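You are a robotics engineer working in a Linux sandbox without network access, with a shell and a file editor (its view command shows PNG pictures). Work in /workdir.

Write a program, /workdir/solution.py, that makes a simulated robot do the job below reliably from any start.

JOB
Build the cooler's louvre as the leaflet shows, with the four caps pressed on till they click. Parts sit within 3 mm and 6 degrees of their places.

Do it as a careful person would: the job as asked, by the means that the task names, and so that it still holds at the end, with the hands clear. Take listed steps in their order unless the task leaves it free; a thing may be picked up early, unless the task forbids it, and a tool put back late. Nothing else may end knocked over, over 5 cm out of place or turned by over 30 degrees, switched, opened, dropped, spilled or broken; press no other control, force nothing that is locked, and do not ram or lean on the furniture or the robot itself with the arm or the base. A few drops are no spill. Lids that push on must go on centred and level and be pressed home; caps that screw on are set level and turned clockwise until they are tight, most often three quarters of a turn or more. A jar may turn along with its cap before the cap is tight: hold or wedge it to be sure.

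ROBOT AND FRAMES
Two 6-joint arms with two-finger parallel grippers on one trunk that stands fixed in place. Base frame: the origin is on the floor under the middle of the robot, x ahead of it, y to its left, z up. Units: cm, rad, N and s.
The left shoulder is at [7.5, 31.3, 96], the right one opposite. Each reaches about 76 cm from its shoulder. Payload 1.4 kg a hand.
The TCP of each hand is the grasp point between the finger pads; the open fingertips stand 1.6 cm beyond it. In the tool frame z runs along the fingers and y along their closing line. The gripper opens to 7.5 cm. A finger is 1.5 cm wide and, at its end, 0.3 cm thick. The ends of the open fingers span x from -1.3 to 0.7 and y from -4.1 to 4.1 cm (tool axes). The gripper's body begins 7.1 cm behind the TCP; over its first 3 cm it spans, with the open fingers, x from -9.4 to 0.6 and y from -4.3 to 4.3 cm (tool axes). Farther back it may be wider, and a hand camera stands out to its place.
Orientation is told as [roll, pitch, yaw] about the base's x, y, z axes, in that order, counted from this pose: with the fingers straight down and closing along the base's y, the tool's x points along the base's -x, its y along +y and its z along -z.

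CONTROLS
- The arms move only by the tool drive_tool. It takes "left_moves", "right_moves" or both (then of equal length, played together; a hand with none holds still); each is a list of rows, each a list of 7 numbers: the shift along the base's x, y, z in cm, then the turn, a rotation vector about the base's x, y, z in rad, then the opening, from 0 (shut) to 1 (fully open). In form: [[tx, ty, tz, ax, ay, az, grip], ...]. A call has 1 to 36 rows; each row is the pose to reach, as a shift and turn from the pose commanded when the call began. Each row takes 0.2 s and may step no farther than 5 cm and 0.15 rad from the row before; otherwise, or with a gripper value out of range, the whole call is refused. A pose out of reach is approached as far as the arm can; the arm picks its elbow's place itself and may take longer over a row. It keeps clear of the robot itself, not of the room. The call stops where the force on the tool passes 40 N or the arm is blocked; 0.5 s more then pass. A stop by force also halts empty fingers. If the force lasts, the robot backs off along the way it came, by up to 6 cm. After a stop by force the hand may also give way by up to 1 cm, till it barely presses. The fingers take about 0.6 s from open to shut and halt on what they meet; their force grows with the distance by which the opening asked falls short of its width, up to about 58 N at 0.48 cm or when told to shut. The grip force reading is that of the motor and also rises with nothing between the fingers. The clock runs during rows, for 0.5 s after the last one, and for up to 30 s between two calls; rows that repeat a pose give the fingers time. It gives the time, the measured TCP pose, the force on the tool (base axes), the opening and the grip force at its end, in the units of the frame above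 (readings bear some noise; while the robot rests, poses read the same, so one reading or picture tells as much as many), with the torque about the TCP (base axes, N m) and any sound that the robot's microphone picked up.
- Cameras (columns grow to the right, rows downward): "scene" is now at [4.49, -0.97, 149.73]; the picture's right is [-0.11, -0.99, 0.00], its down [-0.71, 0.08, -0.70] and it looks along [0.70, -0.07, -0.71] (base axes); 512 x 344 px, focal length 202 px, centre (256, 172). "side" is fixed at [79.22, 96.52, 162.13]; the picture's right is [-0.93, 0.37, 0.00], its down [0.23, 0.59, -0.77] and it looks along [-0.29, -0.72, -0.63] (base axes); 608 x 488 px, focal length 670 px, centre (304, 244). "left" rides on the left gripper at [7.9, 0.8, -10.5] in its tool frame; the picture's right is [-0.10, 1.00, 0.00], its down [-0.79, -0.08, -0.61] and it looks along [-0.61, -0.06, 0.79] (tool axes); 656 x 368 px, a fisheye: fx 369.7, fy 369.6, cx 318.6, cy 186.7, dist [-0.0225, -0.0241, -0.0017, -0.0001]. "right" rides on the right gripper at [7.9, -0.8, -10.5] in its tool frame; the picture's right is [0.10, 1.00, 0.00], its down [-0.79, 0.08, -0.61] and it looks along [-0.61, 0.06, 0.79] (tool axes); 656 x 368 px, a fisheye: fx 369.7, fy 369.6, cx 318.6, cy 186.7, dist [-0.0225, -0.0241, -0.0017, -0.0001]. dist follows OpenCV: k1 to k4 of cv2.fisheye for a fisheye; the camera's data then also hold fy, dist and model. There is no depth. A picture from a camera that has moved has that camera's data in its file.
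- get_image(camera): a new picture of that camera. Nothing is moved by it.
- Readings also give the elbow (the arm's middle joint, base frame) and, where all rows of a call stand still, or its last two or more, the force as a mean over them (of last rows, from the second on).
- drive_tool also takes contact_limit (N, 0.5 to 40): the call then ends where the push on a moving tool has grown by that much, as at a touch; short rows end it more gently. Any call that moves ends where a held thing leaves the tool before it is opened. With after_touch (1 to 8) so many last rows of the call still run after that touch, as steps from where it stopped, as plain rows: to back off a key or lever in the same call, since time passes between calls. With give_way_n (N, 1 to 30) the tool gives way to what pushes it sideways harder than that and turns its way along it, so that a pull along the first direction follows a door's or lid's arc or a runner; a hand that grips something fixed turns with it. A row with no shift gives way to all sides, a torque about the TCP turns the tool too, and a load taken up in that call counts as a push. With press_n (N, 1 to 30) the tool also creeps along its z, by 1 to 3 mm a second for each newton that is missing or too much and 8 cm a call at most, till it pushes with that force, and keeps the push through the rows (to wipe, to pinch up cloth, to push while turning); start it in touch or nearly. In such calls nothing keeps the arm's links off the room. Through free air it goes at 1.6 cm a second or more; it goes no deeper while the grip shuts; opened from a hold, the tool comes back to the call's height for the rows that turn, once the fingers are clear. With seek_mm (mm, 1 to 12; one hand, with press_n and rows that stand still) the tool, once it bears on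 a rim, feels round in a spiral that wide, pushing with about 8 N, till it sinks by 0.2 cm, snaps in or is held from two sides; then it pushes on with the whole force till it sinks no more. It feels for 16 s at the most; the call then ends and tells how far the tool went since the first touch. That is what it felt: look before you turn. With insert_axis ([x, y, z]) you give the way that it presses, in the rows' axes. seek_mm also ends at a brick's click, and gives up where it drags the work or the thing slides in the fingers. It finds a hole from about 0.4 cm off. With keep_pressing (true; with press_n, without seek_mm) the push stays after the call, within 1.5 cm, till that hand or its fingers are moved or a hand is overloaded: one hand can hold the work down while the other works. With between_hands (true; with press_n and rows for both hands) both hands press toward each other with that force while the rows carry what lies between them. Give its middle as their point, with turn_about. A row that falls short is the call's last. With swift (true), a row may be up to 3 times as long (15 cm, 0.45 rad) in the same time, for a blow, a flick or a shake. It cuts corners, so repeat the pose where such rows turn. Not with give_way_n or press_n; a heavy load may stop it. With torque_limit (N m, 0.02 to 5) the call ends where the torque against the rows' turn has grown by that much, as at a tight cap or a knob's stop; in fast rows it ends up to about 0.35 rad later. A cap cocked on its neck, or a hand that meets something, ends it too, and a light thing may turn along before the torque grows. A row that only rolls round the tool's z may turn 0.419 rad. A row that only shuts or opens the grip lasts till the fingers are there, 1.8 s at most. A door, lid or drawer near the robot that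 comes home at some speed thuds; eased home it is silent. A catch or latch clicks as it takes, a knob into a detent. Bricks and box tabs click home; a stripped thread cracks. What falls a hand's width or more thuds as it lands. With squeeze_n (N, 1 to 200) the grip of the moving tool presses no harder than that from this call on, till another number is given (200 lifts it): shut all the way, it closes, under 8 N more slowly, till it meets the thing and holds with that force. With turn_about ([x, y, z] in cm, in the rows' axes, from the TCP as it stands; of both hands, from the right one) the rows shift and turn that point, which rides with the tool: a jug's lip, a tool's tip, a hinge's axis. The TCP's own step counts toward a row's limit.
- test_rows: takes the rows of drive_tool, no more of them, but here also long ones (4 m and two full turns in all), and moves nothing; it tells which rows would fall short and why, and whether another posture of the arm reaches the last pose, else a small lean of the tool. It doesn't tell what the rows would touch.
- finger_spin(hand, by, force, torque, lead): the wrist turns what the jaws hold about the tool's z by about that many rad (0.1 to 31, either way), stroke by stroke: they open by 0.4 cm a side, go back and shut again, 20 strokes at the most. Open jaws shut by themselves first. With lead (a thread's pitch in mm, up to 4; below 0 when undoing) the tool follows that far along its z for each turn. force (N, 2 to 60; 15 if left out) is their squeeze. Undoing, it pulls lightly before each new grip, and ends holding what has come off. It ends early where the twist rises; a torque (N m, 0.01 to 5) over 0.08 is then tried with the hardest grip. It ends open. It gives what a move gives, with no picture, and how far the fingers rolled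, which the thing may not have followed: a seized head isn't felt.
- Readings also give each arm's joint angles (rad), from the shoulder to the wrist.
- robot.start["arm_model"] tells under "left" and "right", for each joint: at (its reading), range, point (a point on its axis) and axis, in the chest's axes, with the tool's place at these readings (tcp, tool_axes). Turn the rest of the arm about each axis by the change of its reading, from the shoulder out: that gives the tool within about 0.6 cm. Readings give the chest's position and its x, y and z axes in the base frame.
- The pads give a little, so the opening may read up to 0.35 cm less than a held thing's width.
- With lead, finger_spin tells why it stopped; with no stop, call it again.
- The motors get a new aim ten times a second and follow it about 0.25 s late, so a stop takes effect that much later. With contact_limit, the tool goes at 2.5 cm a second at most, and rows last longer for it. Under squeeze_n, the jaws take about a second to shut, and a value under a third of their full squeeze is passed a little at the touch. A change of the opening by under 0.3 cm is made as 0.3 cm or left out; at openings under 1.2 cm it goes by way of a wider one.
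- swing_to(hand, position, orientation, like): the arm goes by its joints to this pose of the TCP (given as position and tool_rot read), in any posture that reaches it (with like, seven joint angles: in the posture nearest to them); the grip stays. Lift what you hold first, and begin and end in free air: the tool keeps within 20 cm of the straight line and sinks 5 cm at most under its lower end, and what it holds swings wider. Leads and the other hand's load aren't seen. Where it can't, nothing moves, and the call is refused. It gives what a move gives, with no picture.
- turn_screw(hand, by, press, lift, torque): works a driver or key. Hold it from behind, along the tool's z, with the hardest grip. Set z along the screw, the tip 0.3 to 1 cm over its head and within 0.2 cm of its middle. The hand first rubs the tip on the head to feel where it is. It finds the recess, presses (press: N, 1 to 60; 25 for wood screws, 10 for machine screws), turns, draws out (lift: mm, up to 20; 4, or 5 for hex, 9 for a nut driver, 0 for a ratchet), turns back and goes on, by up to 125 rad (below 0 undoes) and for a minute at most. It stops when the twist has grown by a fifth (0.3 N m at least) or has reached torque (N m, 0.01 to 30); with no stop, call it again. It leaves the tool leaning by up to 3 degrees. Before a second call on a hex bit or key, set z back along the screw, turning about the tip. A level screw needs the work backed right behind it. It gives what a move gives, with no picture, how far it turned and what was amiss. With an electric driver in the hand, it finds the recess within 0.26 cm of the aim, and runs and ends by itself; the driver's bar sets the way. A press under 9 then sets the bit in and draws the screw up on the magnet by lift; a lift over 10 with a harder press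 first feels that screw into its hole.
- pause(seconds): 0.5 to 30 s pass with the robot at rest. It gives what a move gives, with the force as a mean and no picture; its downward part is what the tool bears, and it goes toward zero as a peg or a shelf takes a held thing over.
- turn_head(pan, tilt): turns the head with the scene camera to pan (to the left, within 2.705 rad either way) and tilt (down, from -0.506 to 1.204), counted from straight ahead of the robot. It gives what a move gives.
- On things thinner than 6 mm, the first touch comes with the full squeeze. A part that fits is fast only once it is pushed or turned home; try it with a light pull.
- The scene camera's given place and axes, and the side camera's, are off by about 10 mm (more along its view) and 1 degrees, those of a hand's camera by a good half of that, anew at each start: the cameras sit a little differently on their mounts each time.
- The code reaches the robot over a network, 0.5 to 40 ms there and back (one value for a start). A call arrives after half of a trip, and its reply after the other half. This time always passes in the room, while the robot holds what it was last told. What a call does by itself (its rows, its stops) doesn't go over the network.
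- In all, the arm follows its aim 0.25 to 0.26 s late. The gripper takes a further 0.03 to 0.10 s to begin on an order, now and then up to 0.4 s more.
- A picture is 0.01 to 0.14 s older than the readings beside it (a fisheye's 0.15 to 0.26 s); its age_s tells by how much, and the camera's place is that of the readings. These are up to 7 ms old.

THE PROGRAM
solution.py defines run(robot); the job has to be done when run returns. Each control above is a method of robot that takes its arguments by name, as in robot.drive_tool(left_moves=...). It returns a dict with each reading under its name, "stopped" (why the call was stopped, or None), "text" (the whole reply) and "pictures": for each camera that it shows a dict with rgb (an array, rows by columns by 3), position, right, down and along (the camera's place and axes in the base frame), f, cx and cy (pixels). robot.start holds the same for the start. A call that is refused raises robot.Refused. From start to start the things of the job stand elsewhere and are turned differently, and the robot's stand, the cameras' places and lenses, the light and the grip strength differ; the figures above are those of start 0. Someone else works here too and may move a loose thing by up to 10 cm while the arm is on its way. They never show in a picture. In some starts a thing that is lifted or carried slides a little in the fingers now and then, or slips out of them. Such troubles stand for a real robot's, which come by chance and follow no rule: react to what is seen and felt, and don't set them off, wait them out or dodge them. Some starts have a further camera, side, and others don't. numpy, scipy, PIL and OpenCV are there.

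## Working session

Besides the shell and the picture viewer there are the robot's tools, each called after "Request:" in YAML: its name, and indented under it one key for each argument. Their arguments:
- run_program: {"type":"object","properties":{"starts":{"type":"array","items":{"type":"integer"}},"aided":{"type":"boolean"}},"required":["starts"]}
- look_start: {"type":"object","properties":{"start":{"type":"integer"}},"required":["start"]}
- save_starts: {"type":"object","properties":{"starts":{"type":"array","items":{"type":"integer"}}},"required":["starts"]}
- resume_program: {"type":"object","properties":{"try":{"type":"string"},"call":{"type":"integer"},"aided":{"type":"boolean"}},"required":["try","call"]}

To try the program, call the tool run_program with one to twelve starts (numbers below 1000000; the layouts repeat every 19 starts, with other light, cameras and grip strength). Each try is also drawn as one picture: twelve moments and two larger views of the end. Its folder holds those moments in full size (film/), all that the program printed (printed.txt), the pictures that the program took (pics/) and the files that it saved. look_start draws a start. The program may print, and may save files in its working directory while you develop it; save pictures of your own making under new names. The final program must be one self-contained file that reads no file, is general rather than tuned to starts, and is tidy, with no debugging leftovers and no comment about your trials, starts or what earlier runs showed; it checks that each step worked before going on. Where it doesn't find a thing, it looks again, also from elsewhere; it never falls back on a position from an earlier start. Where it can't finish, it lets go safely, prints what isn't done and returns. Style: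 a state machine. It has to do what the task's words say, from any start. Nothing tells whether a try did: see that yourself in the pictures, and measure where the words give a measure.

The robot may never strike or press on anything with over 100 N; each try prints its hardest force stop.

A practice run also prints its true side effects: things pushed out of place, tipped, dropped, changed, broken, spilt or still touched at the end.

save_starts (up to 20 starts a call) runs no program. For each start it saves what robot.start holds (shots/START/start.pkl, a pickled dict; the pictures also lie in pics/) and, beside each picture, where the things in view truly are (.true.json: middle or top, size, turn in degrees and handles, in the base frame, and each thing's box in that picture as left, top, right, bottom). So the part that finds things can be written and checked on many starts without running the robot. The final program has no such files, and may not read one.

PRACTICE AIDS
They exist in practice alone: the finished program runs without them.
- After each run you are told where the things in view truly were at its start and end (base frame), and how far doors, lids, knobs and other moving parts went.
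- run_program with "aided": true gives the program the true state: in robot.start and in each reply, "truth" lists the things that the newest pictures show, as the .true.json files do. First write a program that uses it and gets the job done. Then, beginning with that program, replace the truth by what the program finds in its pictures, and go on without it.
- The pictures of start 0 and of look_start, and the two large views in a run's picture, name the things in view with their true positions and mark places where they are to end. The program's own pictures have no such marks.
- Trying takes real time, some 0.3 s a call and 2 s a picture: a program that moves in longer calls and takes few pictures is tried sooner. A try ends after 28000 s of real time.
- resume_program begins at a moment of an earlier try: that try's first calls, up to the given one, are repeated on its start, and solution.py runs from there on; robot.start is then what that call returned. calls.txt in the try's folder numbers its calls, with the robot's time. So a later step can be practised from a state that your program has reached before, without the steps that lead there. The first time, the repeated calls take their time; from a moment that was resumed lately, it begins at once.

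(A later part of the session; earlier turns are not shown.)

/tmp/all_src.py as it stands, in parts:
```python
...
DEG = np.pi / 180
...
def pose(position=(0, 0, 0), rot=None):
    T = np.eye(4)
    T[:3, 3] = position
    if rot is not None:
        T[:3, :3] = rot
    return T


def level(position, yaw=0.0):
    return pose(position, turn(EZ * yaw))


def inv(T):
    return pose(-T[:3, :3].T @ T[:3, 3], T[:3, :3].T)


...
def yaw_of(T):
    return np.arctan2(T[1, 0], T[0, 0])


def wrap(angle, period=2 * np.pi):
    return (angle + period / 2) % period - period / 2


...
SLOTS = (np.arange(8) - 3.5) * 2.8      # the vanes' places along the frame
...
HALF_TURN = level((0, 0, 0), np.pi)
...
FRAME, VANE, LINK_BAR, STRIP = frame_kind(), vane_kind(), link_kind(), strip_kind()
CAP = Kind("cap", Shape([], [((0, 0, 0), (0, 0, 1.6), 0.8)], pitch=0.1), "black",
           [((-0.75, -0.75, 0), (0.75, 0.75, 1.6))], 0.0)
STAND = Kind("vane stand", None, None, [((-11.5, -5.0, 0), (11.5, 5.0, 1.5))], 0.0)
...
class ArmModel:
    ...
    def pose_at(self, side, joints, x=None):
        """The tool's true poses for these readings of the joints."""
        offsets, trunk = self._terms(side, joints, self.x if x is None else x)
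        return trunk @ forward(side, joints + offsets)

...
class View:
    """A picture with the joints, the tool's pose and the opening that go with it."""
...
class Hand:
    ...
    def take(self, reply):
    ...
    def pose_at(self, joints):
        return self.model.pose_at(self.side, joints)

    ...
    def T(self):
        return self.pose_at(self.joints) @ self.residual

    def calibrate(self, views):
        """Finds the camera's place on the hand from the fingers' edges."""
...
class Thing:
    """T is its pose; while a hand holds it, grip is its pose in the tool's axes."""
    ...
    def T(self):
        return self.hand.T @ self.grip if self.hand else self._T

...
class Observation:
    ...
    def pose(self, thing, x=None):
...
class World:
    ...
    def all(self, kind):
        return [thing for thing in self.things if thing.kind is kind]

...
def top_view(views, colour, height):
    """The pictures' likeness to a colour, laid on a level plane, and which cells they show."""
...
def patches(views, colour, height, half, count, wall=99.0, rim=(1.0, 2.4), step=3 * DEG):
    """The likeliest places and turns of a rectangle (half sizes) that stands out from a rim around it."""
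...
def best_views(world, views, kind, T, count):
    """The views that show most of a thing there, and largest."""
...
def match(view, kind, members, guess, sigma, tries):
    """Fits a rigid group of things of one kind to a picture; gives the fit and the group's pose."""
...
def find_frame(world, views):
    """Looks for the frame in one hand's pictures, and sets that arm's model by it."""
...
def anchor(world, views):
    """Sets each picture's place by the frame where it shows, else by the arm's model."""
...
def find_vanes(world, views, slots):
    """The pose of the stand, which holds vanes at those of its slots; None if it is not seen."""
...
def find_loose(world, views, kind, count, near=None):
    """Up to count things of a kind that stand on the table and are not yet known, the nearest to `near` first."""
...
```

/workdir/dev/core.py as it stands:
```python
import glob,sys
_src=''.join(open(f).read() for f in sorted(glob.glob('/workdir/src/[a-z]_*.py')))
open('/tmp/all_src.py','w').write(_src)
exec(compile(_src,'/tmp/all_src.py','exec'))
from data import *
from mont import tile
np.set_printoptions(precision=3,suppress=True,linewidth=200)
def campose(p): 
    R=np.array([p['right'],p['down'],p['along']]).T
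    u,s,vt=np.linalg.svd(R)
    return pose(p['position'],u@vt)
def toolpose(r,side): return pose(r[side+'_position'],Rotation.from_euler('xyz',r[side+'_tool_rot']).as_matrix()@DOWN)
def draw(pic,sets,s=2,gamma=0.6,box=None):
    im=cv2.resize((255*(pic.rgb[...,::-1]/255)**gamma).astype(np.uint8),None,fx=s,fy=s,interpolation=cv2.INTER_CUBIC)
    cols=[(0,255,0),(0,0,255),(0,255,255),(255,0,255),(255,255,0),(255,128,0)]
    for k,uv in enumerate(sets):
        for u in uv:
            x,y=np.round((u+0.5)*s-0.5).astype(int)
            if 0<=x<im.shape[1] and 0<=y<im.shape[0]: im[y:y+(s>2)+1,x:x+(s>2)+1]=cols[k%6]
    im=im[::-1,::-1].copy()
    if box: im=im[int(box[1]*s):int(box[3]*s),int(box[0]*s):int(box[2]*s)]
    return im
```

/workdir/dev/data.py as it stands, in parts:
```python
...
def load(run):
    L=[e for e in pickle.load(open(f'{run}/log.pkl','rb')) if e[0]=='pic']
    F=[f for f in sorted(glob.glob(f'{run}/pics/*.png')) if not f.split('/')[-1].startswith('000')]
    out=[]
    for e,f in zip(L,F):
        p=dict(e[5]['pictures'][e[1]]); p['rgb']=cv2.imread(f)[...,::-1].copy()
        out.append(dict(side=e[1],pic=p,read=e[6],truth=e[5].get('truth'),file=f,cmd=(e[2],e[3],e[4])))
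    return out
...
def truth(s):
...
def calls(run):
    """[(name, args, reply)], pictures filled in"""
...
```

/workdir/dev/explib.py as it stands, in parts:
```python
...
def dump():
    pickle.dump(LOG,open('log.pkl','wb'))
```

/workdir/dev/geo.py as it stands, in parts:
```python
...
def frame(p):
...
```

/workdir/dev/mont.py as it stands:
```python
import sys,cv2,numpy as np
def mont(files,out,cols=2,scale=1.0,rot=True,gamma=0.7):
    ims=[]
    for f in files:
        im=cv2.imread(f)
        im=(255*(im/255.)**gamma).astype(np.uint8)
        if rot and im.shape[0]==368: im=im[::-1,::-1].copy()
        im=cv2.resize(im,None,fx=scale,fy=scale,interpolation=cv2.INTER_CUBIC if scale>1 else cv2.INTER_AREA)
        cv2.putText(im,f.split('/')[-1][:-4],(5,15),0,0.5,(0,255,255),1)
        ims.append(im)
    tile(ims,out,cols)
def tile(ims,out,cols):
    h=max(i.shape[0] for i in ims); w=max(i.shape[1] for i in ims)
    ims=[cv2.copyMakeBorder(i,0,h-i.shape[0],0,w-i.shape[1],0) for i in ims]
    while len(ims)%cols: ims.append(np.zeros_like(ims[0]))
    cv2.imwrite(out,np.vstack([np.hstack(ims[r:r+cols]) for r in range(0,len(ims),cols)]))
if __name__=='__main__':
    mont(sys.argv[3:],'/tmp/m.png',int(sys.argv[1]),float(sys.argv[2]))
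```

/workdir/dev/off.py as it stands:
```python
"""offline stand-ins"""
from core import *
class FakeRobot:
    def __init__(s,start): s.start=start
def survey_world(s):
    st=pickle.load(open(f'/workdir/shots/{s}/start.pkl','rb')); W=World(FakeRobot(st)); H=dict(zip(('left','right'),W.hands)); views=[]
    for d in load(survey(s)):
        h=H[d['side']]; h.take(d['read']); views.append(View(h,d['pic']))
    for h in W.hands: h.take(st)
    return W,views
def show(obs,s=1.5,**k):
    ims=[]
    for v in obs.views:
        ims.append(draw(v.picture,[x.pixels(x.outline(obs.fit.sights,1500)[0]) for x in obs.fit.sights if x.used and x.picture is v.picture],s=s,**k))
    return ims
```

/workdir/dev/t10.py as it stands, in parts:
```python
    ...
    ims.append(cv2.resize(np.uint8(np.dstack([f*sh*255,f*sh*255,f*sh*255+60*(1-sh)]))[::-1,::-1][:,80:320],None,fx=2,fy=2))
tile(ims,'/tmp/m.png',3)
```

Request:
run_program:
  starts: [23,24,26,29,36]
  aided: true

```text
start 23: the program ran to its end; ended at 62 s after 34 calls; force stops 0; side effects: none; picture: runs/009_start23/film.png
truly, at the start (base frame, cm): vane middle [54.0, 42.9, 76.4], turned -96.0 degrees; vane middle [53.7, 40.1, 76.4], turned -96.0 degrees; vane middle [53.4, 37.3, 76.4], turned -96.0 degrees; vane middle [53.1, 34.5, 76.4], turned -96.0 degrees; vane middle [52.8, 31.8, 76.4], turned -96.0 degrees; vane middle [52.5, 29.0, 76.4], turned -96.0 degrees; vane middle [52.2, 26.2, 76.4], turned -96.0 degrees; vane middle [51.9, 23.4, 76.4], turned -96.0 degrees; link bar middle [38.7, -22.0, 76.2], turned 67.0 degrees; keeper strip middle [47.8, -30.6, 75.8], turned -86.0 degrees; keeper strip middle [53.2, -30.1, 75.8], turned -86.0 degrees; press cap middle [54.7, -13.1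, 74.9], turned 155.0 degrees; press cap middle [37.7, -8.9, 74.9], turned 115.0 degrees; press cap middle [62.6, -30.5, 74.9], turned 71.0 degrees; strip rest middle [50.5, -30.4, 74.7], turned -86.0 degrees; vane stand middle [53.0, 33.1, 74.9], turned -96.0 degrees
truly, at the end (base frame, cm): vane middle [54.0, 42.9, 76.4], turned -96.0 degrees; vane middle [53.7, 40.1, 76.4], turned -96.0 degrees; vane middle [53.4, 37.3, 76.4], turned -96.0 degrees; vane middle [53.1, 34.5, 76.4], turned -96.0 degrees; vane middle [52.8, 31.8, 76.4], turned -96.0 degrees; vane middle [52.5, 29.0, 76.4], turned -96.0 degrees; vane middle [52.2, 26.2, 76.4], turned -96.0 degrees; vane middle [51.9, 23.4, 76.4], turned -96.0 degrees; link bar middle [38.7, -22.0, 76.2], turned 67.0 degrees; keeper strip middle [47.8, -30.6, 75.8], turned -86.0 degrees; keeper strip middle [53.2, -30.1, 75.8], turned -86.0 degrees; press cap middle [66.8, 0.2, 74.9], turned 141.0 degrees; press cap middle [54.7, -13.1, 74.9], turned 155.0 degrees; press cap middle [37.7, -8.9, 74.9], turned 115.0 degrees; press cap middle [62.6, -30.5, 74.9], turned 71.0 degrees; strip rest middle [50.5, -30.4, 74.7], turned -86.0 degrees

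start 24: the program ran to its end; ended at 64 s after 34 calls; force stops 0; side effects: none; picture: runs/009_start24/film.png
truly, at the start (base frame, cm): vane middle [27.6, 31.3, 75.4], turned -47.0 degrees; vane middle [29.6, 29.2, 75.4], turned -47.0 degrees; vane middle [31.5, 27.2, 75.4], turned -47.0 degrees; vane middle [33.4, 25.2, 75.4], turned -47.0 degrees; vane middle [35.3, 23.1, 75.4], turned -47.0 degrees; vane middle [37.3, 21.1, 75.4], turned -47.0 degrees; vane middle [39.2, 19.1, 75.4], turned -47.0 degrees; vane middle [41.1, 17.0, 75.4], turned -47.0 degrees; link bar middle [58.7, -40.0, 75.2], turned -47.0 degrees; keeper strip middle [64.9, -30.7, 74.8], turned -47.0 degrees; keeper strip middle [68.8, -27.0, 74.8], turned -47.0 degrees; press cap middle [60.2, -47.8, 73.9], turned 130.0 degrees; press cap middle [53.2, -40.5, 73.9], turned 78.0 degrees; press cap middle [39.9, -27.1, 73.9], turned -2.0 degrees; vane stand middle [34.4, 24.1, 73.8], turned -47.0 degrees; louvre frame middle [46.0, -6.3, 76.7], turned -51.0 degrees
truly, at the end (base frame, cm): vane middle [27.6, 31.3, 75.4], turned -47.0 degrees; vane middle [29.6, 29.2, 75.4], turned -47.0 degrees; vane middle [31.5, 27.2, 75.4], turned -47.0 degrees; vane middle [33.4, 25.2, 75.4], turned -47.0 degrees; vane middle [35.3, 23.1, 75.4], turned -47.0 degrees; vane middle [37.3, 21.1, 75.4], turned -47.0 degrees; vane middle [39.2, 19.1, 75.4], turned -47.0 degrees; vane middle [41.1, 17.0, 75.4], turned -47.0 degrees; link bar middle [58.7, -40.0, 75.2], turned -47.0 degrees; keeper strip middle [64.9, -30.7, 74.8], turned -47.0 degrees; keeper strip middle [68.8, -27.0, 74.8], turned -47.0 degrees; press cap middle [60.2, -47.8, 73.9], turned 130.0 degrees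; press cap middle [74.8, -25.1, 73.9], turned -94.0 degrees; press cap middle [53.2, -40.5, 73.9], turned 78.0 degrees; press cap middle [39.9, -27.1, 73.9], turned -2.0 degrees; vane stand middle [34.4, 24.1, 73.8], turned -47.0 degrees

start 26: the program ran to its end; ended at 63 s after 34 calls; force stops 0; side effects: none; picture: runs/009_start26/film.png
truly, at the start (base frame, cm): vane middle [56.8, 39.5, 77.3], turned -98.0 degrees; vane middle [56.4, 36.7, 77.3], turned -98.0 degrees; vane middle [56.0, 34.0, 77.3], turned -98.0 degrees; vane middle [55.6, 31.2, 77.3], turned -98.0 degrees; vane middle [55.2, 28.4, 77.3], turned -98.0 degrees; vane middle [54.8, 25.6, 77.3], turned -98.0 degrees; vane middle [54.4, 22.9, 77.3], turned -98.0 degrees; vane middle [54.0, 20.1, 77.3], turned -98.0 degrees; link bar middle [41.2, -32.6, 77.1], turned -97.0 degrees; keeper strip middle [49.8, -36.6, 76.7], turned -71.0 degrees; keeper strip middle [54.9, -34.8, 76.7], turned -71.0 degrees; press cap middle [68.9, -35.5, 75.8], turned -121.0 degrees; press cap middle [68.0, -13.5, 75.8], turned 174.0 degrees; press cap middle [61.3, -51.8, 75.8], turned 52.0 degrees; press cap middle [78.4, -43.4, 75.8], turned -166.0 degrees; louvre frame middle [57.5, -2.8, 78.6], turned -92.0 degrees
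truly, at the end (base frame, cm): vane middle [56.8, 39.5, 77.3], turned -98.0 degrees; vane middle [56.4, 36.7, 77.3], turned -98.0 degrees; vane middle [56.0, 34.0, 77.3], turned -98.0 degrees; vane middle [55.6, 31.2, 77.3], turned -98.0 degrees; vane middle [55.2, 28.4, 77.3], turned -98.0 degrees; vane middle [54.8, 25.6, 77.3], turned -98.0 degrees; vane middle [54.4, 22.9, 77.3], turned -98.0 degrees; vane middle [54.0, 20.1, 77.3], turned -98.0 degrees; link bar middle [41.2, -32.6, 77.1], turned -97.0 degrees; keeper strip middle [49.8, -36.6, 76.7], turned -71.0 degrees; keeper strip middle [54.9, -34.8, 76.7], turned -71.0 degrees; press cap middle [68.9, -35.5, 75.8], turned -121.0 degrees; press cap middle [68.0, -13.5, 75.8], turned 174.0 degrees; press cap middle [61.3, -51.8, 75.8], turned 52.0 degrees; press cap middle [78.4, -43.4, 75.8], turned -166.0 degrees; strip rest middle [52.3, -35.7, 75.6], turned -71.0 degrees

start 29: the program ran to its end; ended at 63 s after 34 calls; force stops 0; side effects: none; picture: runs/009_start29/film.png
truly, at the start (base frame, cm): vane middle [48.6, 33.1, 76.7], turned -66.0 degrees; vane middle [49.7, 30.6, 76.7], turned -66.0 degrees; vane middle [50.8, 28.0, 76.7], turned -66.0 degrees; vane middle [52.0, 25.4, 76.7], turned -66.0 degrees; vane middle [53.1, 22.9, 76.7], turned -66.0 degrees; vane middle [54.2, 20.3, 76.7], turned -66.0 degrees; vane middle [55.3, 17.7, 76.7], turned -66.0 degrees; vane middle [56.4, 15.2, 76.7], turned -66.0 degrees; link bar middle [44.5, -33.0, 76.5], turned -82.0 degrees; keeper strip middle [62.9, -40.0, 76.1], turned -99.0 degrees; keeper strip middle [68.2, -40.9, 76.1], turned -99.0 degrees; press cap middle [74.2, -4.1, 75.2], turned 94.0 degrees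; press cap middle [39.4, -28.1, 75.2], turned 94.0 degrees; press cap middle [56.3, -36.5, 75.2], turned 146.0 degrees; press cap middle [45.2, -51.0, 75.2], turned -179.0 degrees; vane stand middle [52.5, 24.1, 75.1], turned -66.0 degrees
truly, at the end (base frame, cm): vane middle [48.6, 33.1, 76.7], turned -66.0 degrees; vane middle [49.7, 30.6, 76.7], turned -66.0 degrees; vane middle [50.8, 28.0, 76.7], turned -66.0 degrees; vane middle [52.0, 25.4, 76.7], turned -66.0 degrees; vane middle [53.1, 22.9, 76.7], turned -66.0 degrees; vane middle [54.2, 20.3, 76.7], turned -66.0 degrees; vane middle [55.3, 17.7, 76.7], turned -66.0 degrees; vane middle [56.4, 15.2, 76.7], turned -66.0 degrees; link bar middle [44.5, -33.0, 76.5], turned -82.0 degrees; keeper strip middle [62.9, -40.0, 76.1], turned -99.0 degrees; keeper strip middle [68.2, -40.9, 76.1], turned -99.0 degrees; press cap middle [74.2, -4.1, 75.2], turned 94.0 degrees; press cap middle [39.4, -28.1, 75.2], turned 94.0 degrees; press cap middle [56.3, -36.5, 75.2], turned 146.0 degrees; press cap middle [45.2, -51.0, 75.2], turned -179.0 degrees; vane stand middle [52.5, 24.1, 75.1], turned -66.0 degrees

start 36: the program ran to its end; ended at 63 s after 34 calls; force stops 0; side effects: none; picture: runs/009_start36/film.png
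truly, at the start (base frame, cm): vane middle [48.2, 37.8, 77.2], turned -93.0 degrees; vane middle [48.0, 35.0, 77.2], turned -93.0 degrees; vane middle [47.9, 32.2, 77.2], turned -93.0 degrees; vane middle [47.8, 29.4, 77.2], turned -93.0 degrees; vane middle [47.6, 26.6, 77.2], turned -93.0 degrees; vane middle [47.5, 23.8, 77.2], turned -93.0 degrees; vane middle [47.4, 21.0, 77.2], turned -93.0 degrees; vane middle [47.2, 18.2, 77.2], turned -93.0 degrees; link bar middle [46.5, -39.6, 77.0], turned 117.0 degrees; keeper strip middle [58.4, -32.0, 76.6], turned -106.0 degrees; keeper strip middle [63.6, -33.5, 76.6], turned -106.0 degrees; press cap middle [71.8, -5.1, 75.7], turned -152.0 degrees; press cap middle [75.3, -14.8, 75.7], turned 38.0 degrees; press cap middle [47.6, -20.4, 75.7], turned 75.0 degrees; vane stand middle [47.7, 28.0, 75.7], turned -93.0 degrees; strip rest middle [61.0, -32.8, 75.5], turned -106.0 degrees
truly, at the end (base frame, cm): vane middle [48.2, 37.8, 77.2], turned -93.0 degrees; vane middle [48.0, 35.0, 77.2], turned -93.0 degrees; vane middle [47.9, 32.2, 77.2], turned -93.0 degrees; vane middle [47.8, 29.4, 77.2], turned -93.0 degrees; vane middle [47.6, 26.6, 77.2], turned -93.0 degrees; vane middle [47.5, 23.8, 77.2], turned -93.0 degrees; vane middle [47.4, 21.0, 77.2], turned -93.0 degrees; vane middle [47.2, 18.2, 77.2], turned -93.0 degrees; link bar middle [46.5, -39.6, 77.0], turned 117.0 degrees; keeper strip middle [58.4, -32.0, 76.6], turned -106.0 degrees; keeper strip middle [63.6, -33.5, 76.6], turned -106.0 degrees; press cap middle [71.8, -5.1, 75.7], turned -152.0 degrees; press cap middle [75.3, -14.8, 75.7], turned 38.0 degrees; press cap middle [71.3, -15.1, 75.7], turned 118.0 degrees; press cap middle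 [47.6, -20.4, 75.7], turned 75.0 degrees; vane stand middle [47.7, 28.0, 75.7], turned -93.0 degrees
```

```bash
cd /workdir/dev; cat >> off.py <<'E'
def run_world(run,upto=None):
    L=calls(run); W=World(FakeRobot(L[0][2])); H=dict(zip(('left','right'),W.hands)); views=[]
    for name,kw,r in L[1:upto]:
        if name=='drive_tool':
            for side,h in H.items():
                if side+'_moves' in kw: h.take(r)
        if name=='get_image': views.append(View(H[kw['camera']],r['pictures'][kw['camera']]))
    for h in W.hands: h.take(L[0][2])
    return W,views
E
cat > t11.py <<'E'
from off import *
import time
for a in sys.argv[1:]:
    s=int(a); t0=time.time()
    if s>18: W,V=run_world(f'../runs/009_start{s}'); V=V[:4]+V[8:12]
    else: W,V=survey_world(s)
    for h in W.hands: h.calibrate([h.first_view]+[v for v in V if v.hand is h][:2])
    ok=[]
    for h in W.hands:
        vs=[v for v in V if v.hand is h]
        for v in vs: v.tool=h.pose_at(v.joints)
        ok.append(find_frame(W,vs))
    if not all(ok): print(s,'frame',ok); continue
    anchor(W,V); anchor(W,V); t1=time.time()
    tr=truth(s%19); t=tr['louvre frame'][0]; G=level([*t['centre'][:2],t['foot_top_z'][0]],t['yaw']*DEG)
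    if G[:3,0]@W.frame.T[:3,0]<0: G=G@HALF_TURN
    G=G@inv(W.frame.T)
    def err(T,name): return round(float(min(np.linalg.norm((G@T)[:2,3]-x['centre'][:2]) for x in tr[name])),1)
    st=find_vanes(W,V,list(range(8))); t2=time.time(); txt=f'{s} stand '
    if st is not None:
        c=np.mean([x['centre'] for x in tr['vane']],0); txt+=f"{np.linalg.norm((G@st)[:2,3]-c[:2]):.1f} {wrap(yaw_of(G@st)-tr['vane'][0]['yaw']*DEG,np.pi)/DEG:.1f}"
        W.things+=[Thing(STAND,st)]+[Thing(VANE,st@pose([x,0,0.6])) for x in SLOTS]
    for kind,n,name in((STRIP,2,'keeper strip'),(LINK_BAR,1,'link bar'),(CAP,6,'press cap')):
        f=find_loose(W,V,kind,n); W.things+=f
        txt+=f' | {name[:5]} '+' '.join(f'{err(x.T,name)}/{x.quality:.2f}' for x in f)
    print(txt,np.round([t1-t0,t2-t1,time.time()-t2]),flush=True)
    for v in V: v.picture._responses={}; v.picture._likeness={}
    for h in W.hands: h.first_view=None; h.robot=None; h.reply=None
    pickle.dump((G,[(x.kind.name,G@x.T) for x in W.things]),open(f'/tmp/w{s}.pkl','wb'))
E
cat > par.sh <<'E'
#!/bin/bash
# par.sh script "args1" "args2"
export OMP_NUM_THREADS=1 OPENBLAS_NUM_THREADS=1
python3 $1 $2 > /tmp/a.txt 2>&1 & sleep 1; python3 $1 $3 > /tmp/b.txt 2>&1; wait; tail -q -n ${4:-15} /tmp/a.txt /tmp/b.txt
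E
chmod +x par.sh; ./par.sh t11.py "23 24 26 29 36 0 1 2 3 4 5 6" "7 8 9 10 11 12 13 14 15 16 17 18"
```

```text
23 stand 0.2 -0.7 | keepe 0.5/0.79 0.4/0.72 | link  0.2/0.83 | press 0.2/0.71 0.2/0.66 0.3/0.63 37.5/0.61 0.2/0.60 9.5/0.59 [ 5. 23. 10.]
24 stand  | keepe 0.2/0.96 0.1/0.89 | link  0.3/0.88 | press 0.1/0.76 0.1/0.72 0.0/0.68 12.8/0.66 0.2/0.65 10.3/0.59 [ 4. 41. 13.]
26 stand 32.8 -75.9 | keepe 0.2/0.88 0.2/0.82 | link  0.1/0.79 | press 0.1/0.67 0.4/0.65 0.4/0.54 24.8/0.49 [ 4. 41.  9.]
29 stand 62.2 52.6 | keepe 0.2/0.93 0.4/0.90 | link  0.1/0.83 | press 0.1/0.68 12.1/0.67 0.1/0.64 0.0/0.63 29.1/0.52 0.1/0.51 [ 5. 37.  9.]
36 stand 37.8 -82.9 | keepe 0.1/0.93 0.1/0.88 | link  0.2/0.84 | press 0.1/0.69 0.1/0.69 0.4/0.68 0.2/0.66 22.2/0.61 18.8/0.57 [ 4. 38.  9.]
0 stand  | keepe 0.2/0.92 0.3/0.87 | link  0.2/0.84 | press 5.7/0.78 0.1/0.69 0.2/0.68 0.1/0.66 0.1/0.62 [ 4. 37.  8.]
1 stand 0.7 0.3 | keepe 0.2/0.87 0.2/0.75 | link  0.2/0.82 | press 0.2/0.69 0.2/0.66 0.1/0.62 66.6/0.61 31.3/0.52 [ 4. 22. 11.]
2 stand 38.9 0.2 | keepe 0.4/0.93 0.4/0.90 | link  0.3/0.88 | press 0.2/0.76 0.1/0.70 0.2/0.69 0.0/0.64 11.1/0.60 95.3/0.51 [ 4. 38. 12.]
3 stand 0.1 0.2 | keepe 0.4/0.93 0.4/0.87 | link  0.1/0.83 | press 0.1/0.69 0.4/0.65 0.1/0.60 0.1/0.59 [ 4. 11. 11.]
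4 stand 0.1 -0.8 | keepe 0.6/0.90 0.5/0.90 | link  0.3/0.84 | press 0.2/0.76 0.1/0.74 0.1/0.66 0.3/0.65 39.2/0.48 [ 4. 20. 11.]
5 stand 40.7 -0.7 | keepe 0.2/0.93 0.2/0.74 | link   | press 0.1/0.72 0.1/0.66 12.1/0.61 0.1/0.61 0.3/0.56 [ 4. 38. 11.]
6 stand 39.2 23.2 | keepe 0.1/0.94 0.3/0.84 | link  0.0/0.90 | press 0.0/0.76 0.1/0.74 0.2/0.72 0.1/0.72 63.3/0.45 [ 4. 38. 11.]
7 stand 0.1 -0.3 | keepe 0.3/0.79 0.2/0.79 | link  0.1/0.85 | press 25.5/0.62 0.1/0.60 0.4/0.55 22.1/0.49 [ 5. 23. 13.]
8 stand 109.1 9.9 | keepe 0.1/0.96 0.1/0.95 | link  0.3/0.89 | press 0.2/0.73 0.1/0.70 0.1/0.68 0.1/0.68 40.8/0.46 [ 4. 13. 11.]
9 stand 0.4 -0.2 | keepe 0.2/0.95 0.1/0.95 | link  0.1/0.84 | press 0.1/0.68 0.2/0.65 0.0/0.60 28.8/0.58 0.2/0.55 49.3/0.45 [ 4. 23. 11.]
10 stand  | keepe 1.1/0.83 0.6/0.79 | link  0.3/0.89 | press 0.3/0.72 0.4/0.69 0.3/0.69 0.3/0.65 16.2/0.59 27.8/0.47 [ 5. 35. 11.]
11 stand 56.6 -5.5 | keepe 0.4/0.91 0.3/0.84 | link  0.1/0.66 | press 0.1/0.65 9.6/0.59 0.0/0.57 0.2/0.56 0.1/0.55 40.7/0.45 [ 4. 40. 12.]
12 stand 66.9 8.3 | keepe 0.1/0.94 0.3/0.91 | link  0.2/0.85 | press 6.1/0.79 0.1/0.62 0.8/0.59 24.7/0.57 0.3/0.54 21.7/0.53 [ 4. 33. 10.]
13 stand 35.6 72.2 | keepe 0.2/0.97 0.2/0.92 | link  0.1/0.87 | press 15.6/0.65 0.0/0.63 0.1/0.63 25.1/0.49 [ 4. 40. 11.]
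14 stand 24.7 -22.4 | keepe 0.2/0.94 0.2/0.93 | link  0.1/0.67 | press 0.0/0.64 0.0/0.60 0.4/0.59 11.2/0.51 0.0/0.48 [ 4. 38. 11.]
15 stand 65.1 -0.2 | keepe 0.5/0.92 0.2/0.79 | link  0.2/0.80 | press 0.1/0.74 0.3/0.63 0.3/0.62 0.1/0.62 9.5/0.56 [ 4. 25. 12.]
16 stand 0.8 0.3 | keepe 0.1/0.91 0.1/0.83 | link  0.2/0.87 | press 0.1/0.68 0.2/0.66 0.2/0.65 0.1/0.65 [ 4. 28. 10.]
17 stand 55.2 25.8 | keepe 0.2/0.92 0.1/0.87 | link  0.2/0.88 | press 0.1/0.91 10.7/0.77 0.2/0.69 0.3/0.69 16.4/0.63 0.2/0.63 [ 4. 40. 11.]
18 stand 47.9 -78.0 | keepe 0.7/0.89 0.5/0.83 | link  0.1/0.88 | press 10.6/0.75 5.2/0.74 0.1/0.73 0.1/0.68 0.6/0.57 [ 4. 37. 12.]
```

```bash
cd /workdir/dev; cat >> off.py <<'E'
def ready(s):
    import os
    f=f'/tmp/r{s}.pkl'
    if os.path.exists(f): return pickle.load(open(f,'rb'))
    if s>18: W,V=run_world(f'../runs/009_start{s}'); V=V[:4]+V[8:12]
    else: W,V=survey_world(s)
    for h in W.hands: h.calibrate([h.first_view]+[v for v in V if v.hand is h][:2])
    for h in W.hands:
        vs=[v for v in V if v.hand is h]
        for v in vs: v.tool=h.pose_at(v.joints)
        find_frame(W,vs)
    anchor(W,V); anchor(W,V)
    tr=truth(s%19); t=tr['louvre frame'][0]; G=level([*t['centre'][:2],t['foot_top_z'][0]],t['yaw']*DEG)
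    if G[:3,0]@W.frame.T[:3,0]<0: G=G@HALF_TURN
    G=G@inv(W.frame.T)
    for v in V: v.picture._responses={}; v.picture._likeness={}
    for h in W.hands: h.first_view=None; h.robot=None; h.reply=None
    W.frame.kind=None; pickle.dump((W,V,G,tr),open(f,'wb'))
    return W,V,G,tr
def get(s):
    W,V,G,tr=ready(s); W.frame.kind=FRAME; return W,V,G,tr
E
sed -i "s/^exec(compile(_src,'\/tmp\/all_src.py','exec'))/exec(compile(_src,'\/tmp\/all_src.py','exec'))/" core.py
cat > t12.py <<'E'
from off import *
ims=[]
for s in (24,26,29,0,12,18):
    W,V,G,tr=get(s)
    f,sh=top_view(V,'white',W.table+2.5); b,_=top_view(V,'black',W.table+.8); w,_=top_view(V,'wood',W.table)
    ims.append(cv2.resize(np.uint8(np.dstack([f*sh*255,f*sh*200+50*w,b*sh*255]))[::-1,::-1],None,fx=2,fy=2))
    c=np.mean([x['centre'] for x in tr['vane']],0); T=inv(G)@level([*c[:2],c[2]-1.7],tr['vane'][0]['yaw']*DEG)
    q=[]
    for v in best_views(W,V,STAND,T,3):
        fit,_=match(v,VANE,[pose([x,0,0]) for x in SLOTS],T,np.array([.3,.3,.2,.01,.01,.01]),1000); q.append((round(float(fit.quality),2),int(fit.count.sum())))
    print(s,T[:2,3],round(yaw_of(T)/DEG%180),q,[(p.round(),round(y/DEG)) for p,y in patches(V,'white',W.table+2.5,(10.8,7),4,rim=(1.5,4),step=6*DEG)])
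tile(ims,'/tmp/m.png',2)
E
python3 t12.py
```

```text
24 [34.05  25.283] 132 [(0.75, 1997), (0.62, 2159)] [(array([ 24., -23.]), 120), (array([ 30., -34.]), 120), (array([ 62., -74.]), 138), (array([54., 30.]), 126)]
26 [54.522 29.526] 80 [(0.66, 2420), (0.86, 1401), (0.79, 1446)] [(array([27., 13.]), 84), (array([81., -8.]), 96), (array([80., 16.]), 96), (array([83., 17.]), 6)]
29 [50.769 24.309] 113 [(0.67, 2125), (0.66, 2048), (0.66, 1948)] [(array([ 81., -27.]), 84), (array([38., 69.]), 0), (array([85., -4.]), 84), (array([34., 64.]), 84)]
0 [50.021 27.949] 120 [(0.87, 1975), (0.75, 1437), (0.62, 1772)] [(array([ 26., -69.]), 84), (array([76., -2.]), 78), (array([76., -6.]), 162), (array([80., 23.]), 18)]
12 [54.101 32.611] 90 [(0.66, 2301), (0.66, 1714), (0.83, 1612)] [(array([79.,  6.]), 96), (array([ 79., -16.]), 90), (array([ 82., -20.]), 168), (array([ 26., -21.]), 90)]
18 [49.302 17.676] 80 [(0.89, 1384), (0.62, 2555), (0.7, 1949)] [(array([80.,  5.]), 24), (array([ 79., -21.]), 90), (array([ 25., -34.]), 84), (array([ 25., -44.]), 84)]
```

View /tmp/m.png

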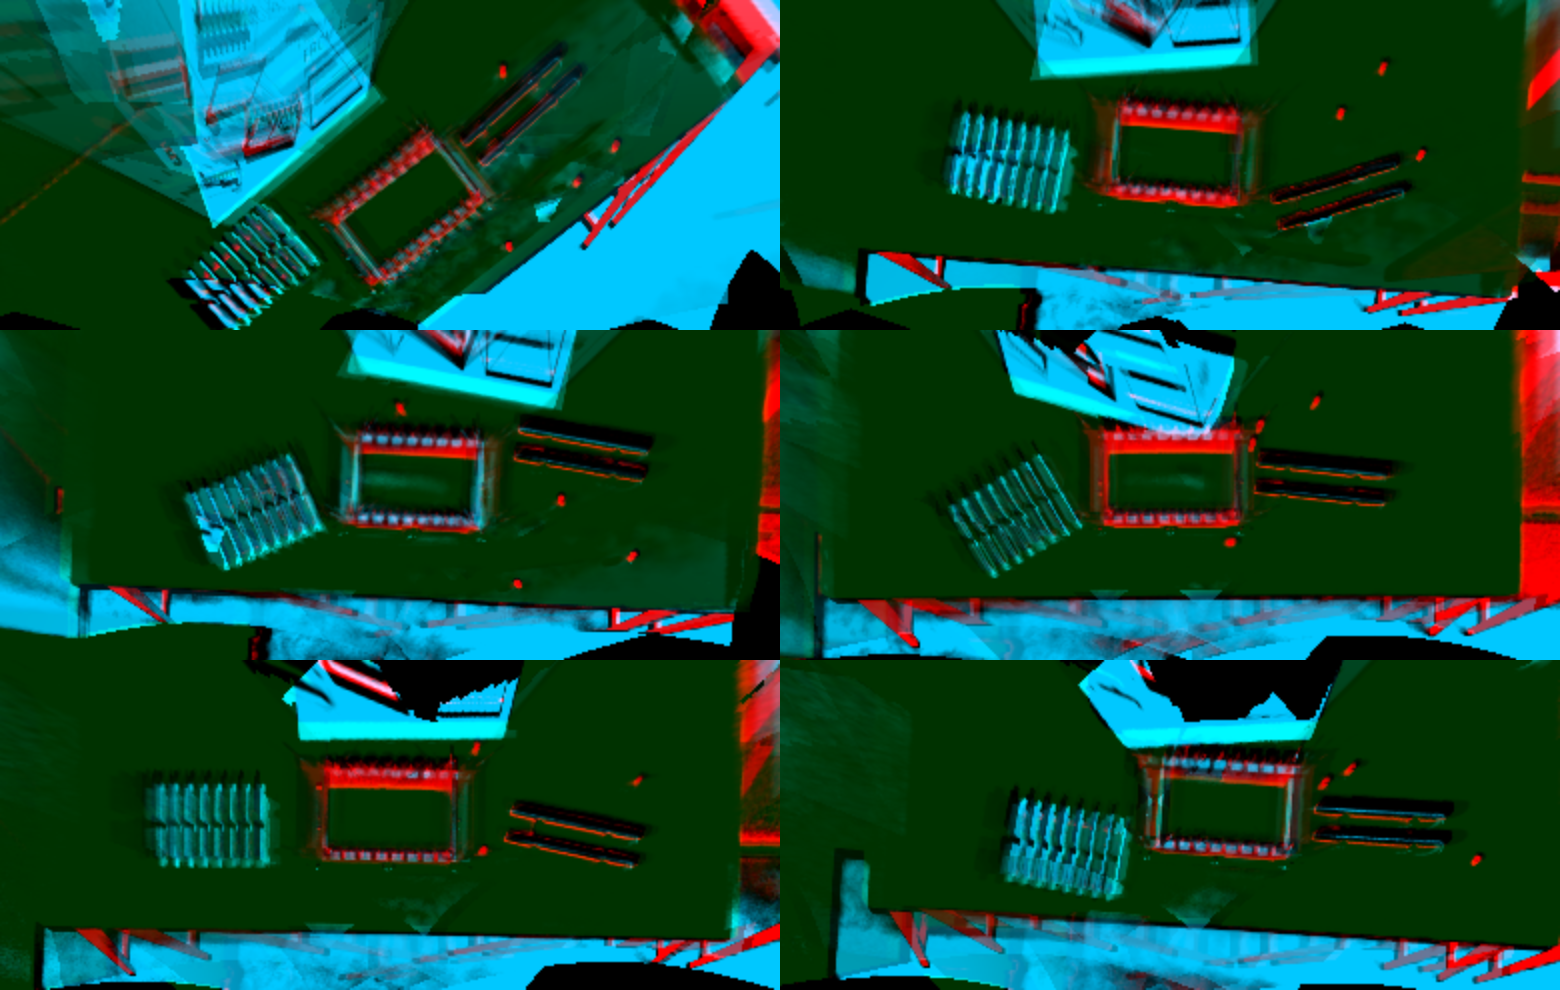

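```bash
cd /workdir && ls -la . src dev runs | head -120 && wc -l src/*.py && cat build.py par.sh 2>/dev/null; cat dev/par.sh
```

```text
.:
total 96
drwxr-xr-x  8 agent agent  4096 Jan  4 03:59 .
drwxr-xr-x 22 root  root   4096 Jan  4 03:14 ..
-rw-r--r--  1 agent agent   275 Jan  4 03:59 build.py
drwxr-xr-x  2 agent agent  4096 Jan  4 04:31 dev
drwxr-xr-x  2 agent agent  4096 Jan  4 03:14 pics
drwxr-xr-x 31 agent agent  4096 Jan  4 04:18 runs
drwxr-xr-x 21 agent agent  4096 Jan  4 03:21 shots
-rw-r--r--  1 agent agent 53271 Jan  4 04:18 solution.py
drwxr-xr-x  2 agent agent  4096 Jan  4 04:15 src
drwxr-xr-x  3 agent agent  4096 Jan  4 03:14 start0
-rw-r--r--  1 agent agent   790 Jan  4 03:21 summ.py

dev:
total 124
drwxr-xr-x 2 agent agent 4096 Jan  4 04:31 .
drwxr-xr-x 8 agent agent 4096 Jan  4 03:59 ..
-rw-r--r-- 1 agent agent 1093 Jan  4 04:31 core.py
-rw-r--r-- 1 agent agent  303 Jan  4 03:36 crop.py
-rw-r--r-- 1 agent agent 1418 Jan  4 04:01 data.py
-rw-r--r-- 1 agent agent 3098 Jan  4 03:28 explib.py
-rw-r--r-- 1 agent agent 2121 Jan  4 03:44 finger.pkl
-rw-r--r-- 1 agent agent 3767 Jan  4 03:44 fingerfit.py
-rw-r--r-- 1 agent agent 4715 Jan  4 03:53 geo.py
-rw-r--r-- 1 agent agent 1335 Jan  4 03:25 kin0.py
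-rw-r--r-- 1 agent agent  896 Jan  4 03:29 mont.py
-rw-r--r-- 1 agent agent 1983 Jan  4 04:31 off.py
-rwxr-xr-x 1 agent agent  216 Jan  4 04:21 par.sh
-rw-r--r-- 1 agent agent  915 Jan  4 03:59 rec.py
-rw-r--r-- 1 agent agent 1194 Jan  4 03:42 t1.py
-rw-r--r-- 1 agent agent  536 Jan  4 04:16 t10.py
-rw-r--r-- 1 agent agent 1662 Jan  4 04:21 t11.py
-rw-r--r-- 1 agent agent  789 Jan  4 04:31 t12.py
-rw-r--r-- 1 agent agent  626 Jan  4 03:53 t2.py
-rw-r--r-- 1 agent agent  862 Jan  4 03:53 t3.py
-rw-r--r-- 1 agent agent 1253 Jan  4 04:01 t4.py
-rw-r--r-- 1 agent agent  752 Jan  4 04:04 t5.py
-rw-r--r-- 1 agent agent 1263 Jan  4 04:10 t6.py
-rw-r--r-- 1 agent agent 1056 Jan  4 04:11 t7.py
-rw-r--r-- 1 agent agent  742 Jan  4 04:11 t8.py
-rw-r--r-- 1 agent agent 1003 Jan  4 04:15 t9.py
-rw-r--r-- 1 agent agent 1459 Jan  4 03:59 x1.py
-rw-r--r-- 1 agent agent  755 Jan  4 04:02 x2.py
-rw-r--r-- 1 agent agent  629 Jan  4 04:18 x3.py
-rw-r--r-- 1 agent agent 1135 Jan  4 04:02 xlib.py

runs:
total 124
drwxr-xr-x 31 agent agent 4096 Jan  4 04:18 .
drwxr-xr-x  8 agent agent 4096 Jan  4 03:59 ..
drwxr-xr-x  3 agent agent 4096 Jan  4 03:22 002_start3
drwxr-xr-x  4 agent agent 4096 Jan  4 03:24 003_start3
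drwxr-xr-x  4 agent agent 4096 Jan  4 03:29 004_start3
drwxr-xr-x  4 agent agent 4096 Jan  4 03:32 005_start0
drwxr-xr-x  4 agent agent 4096 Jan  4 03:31 005_start1
drwxr-xr-x  4 agent agent 4096 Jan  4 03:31 005_start2
drwxr-xr-x  4 agent agent 4096 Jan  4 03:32 005_start3
drwxr-xr-x  4 agent agent 4096 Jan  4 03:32 005_start4
drwxr-xr-x  4 agent agent 4096 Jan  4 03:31 005_start5
drwxr-xr-x  4 agent agent 4096 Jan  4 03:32 005_start6
drwxr-xr-x  4 agent agent 4096 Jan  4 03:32 005_start7
drwxr-xr-x  4 agent agent 4096 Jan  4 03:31 005_start8
drwxr-xr-x  4 agent agent 4096 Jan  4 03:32 005_start9
drwxr-xr-x  4 agent agent 4096 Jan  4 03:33 006_start10
drwxr-xr-x  4 agent agent 4096 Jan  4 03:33 006_start11
drwxr-xr-x  4 agent agent 4096 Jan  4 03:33 006_start12
drwxr-xr-x  4 agent agent 4096 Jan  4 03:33 006_start13
drwxr-xr-x  4 agent agent 4096 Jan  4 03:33 006_start14
drwxr-xr-x  4 agent agent 4096 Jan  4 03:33 006_start15
drwxr-xr-x  4 agent agent 4096 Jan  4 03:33 006_start16
drwxr-xr-x  4 agent agent 4096 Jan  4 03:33 006_start17
drwxr-xr-x  4 agent agent 4096 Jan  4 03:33 006_start18
drwxr-xr-x  4 agent agent 4096 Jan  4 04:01 007_start0
drwxr-xr-x  4 agent agent 4096 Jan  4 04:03 008_start0
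drwxr-xr-x  4 agent agent 4096 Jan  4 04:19 009_start23
drwxr-xr-x  4 agent agent 4096 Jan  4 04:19 009_start24
drwxr-xr-x  4 agent agent 4096 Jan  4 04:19 009_start26
drwxr-xr-x  4 agent agent 4096 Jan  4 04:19 009_start29
drwxr-xr-x  4 agent agent 4096 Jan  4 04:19 009_start36

src:
total 76
drwxr-xr-x 2 agent agent 4096 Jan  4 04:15 .
drwxr-xr-x 8 agent agent 4096 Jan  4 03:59 ..
-rw-r--r-- 1 agent agent 1955 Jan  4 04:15 a_geom.py
-rw-r--r-- 1 agent agent 4843 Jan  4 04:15 b_shape.py
-rw-r--r-- 1 agent agent 5050 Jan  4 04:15 c_view.py
-rw-r--r-- 1 agent agent 6926 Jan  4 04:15 d_fit.py
-rw-r--r-- 1 agent agent 2889 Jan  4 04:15 e_kin.py
-rw-r--r-- 1 agent agent 5419 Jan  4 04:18 f_parts.py
-rw-r--r-- 1 agent agent 9782 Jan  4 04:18 g_hand.py
-rw-r--r-- 1 agent agent 7085 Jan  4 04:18 h_world.py
-rw-r--r-- 1 agent agent 7776 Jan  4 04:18 i_find.py
   88 src/a_geom.py
  102 src/b_shape.py
   97 src/c_view.py
  131 src/d_fit.py
   64 src/e_kin.py
   97 src/f_parts.py
  201 src/g_hand.py
  162 src/h_world.py
  154 src/i_find.py
 1096 total
import sys,glob
src=''.join(open(f).read() for f in sorted(glob.glob('/workdir/src/[a-z]_*.py')))
for f in sys.argv[1:]: src+='\n'+open(f).read()
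open('/workdir/solution.py','w').write(src.rstrip()+'\n')
compile(src,'solution.py','exec'); print(len(src.split('\n')),'lines')
#!/bin/bash
# par.sh script "args1" "args2"
export OMP_NUM_THREADS=1 OPENBLAS_NUM_THREADS=1
python3 $1 $2 > /tmp/a.txt 2>&1 & sleep 1; python3 $1 $3 > /tmp/b.txt 2>&1; wait; tail -q -n ${4:-15} /tmp/a.txt /tmp/b.txt
```

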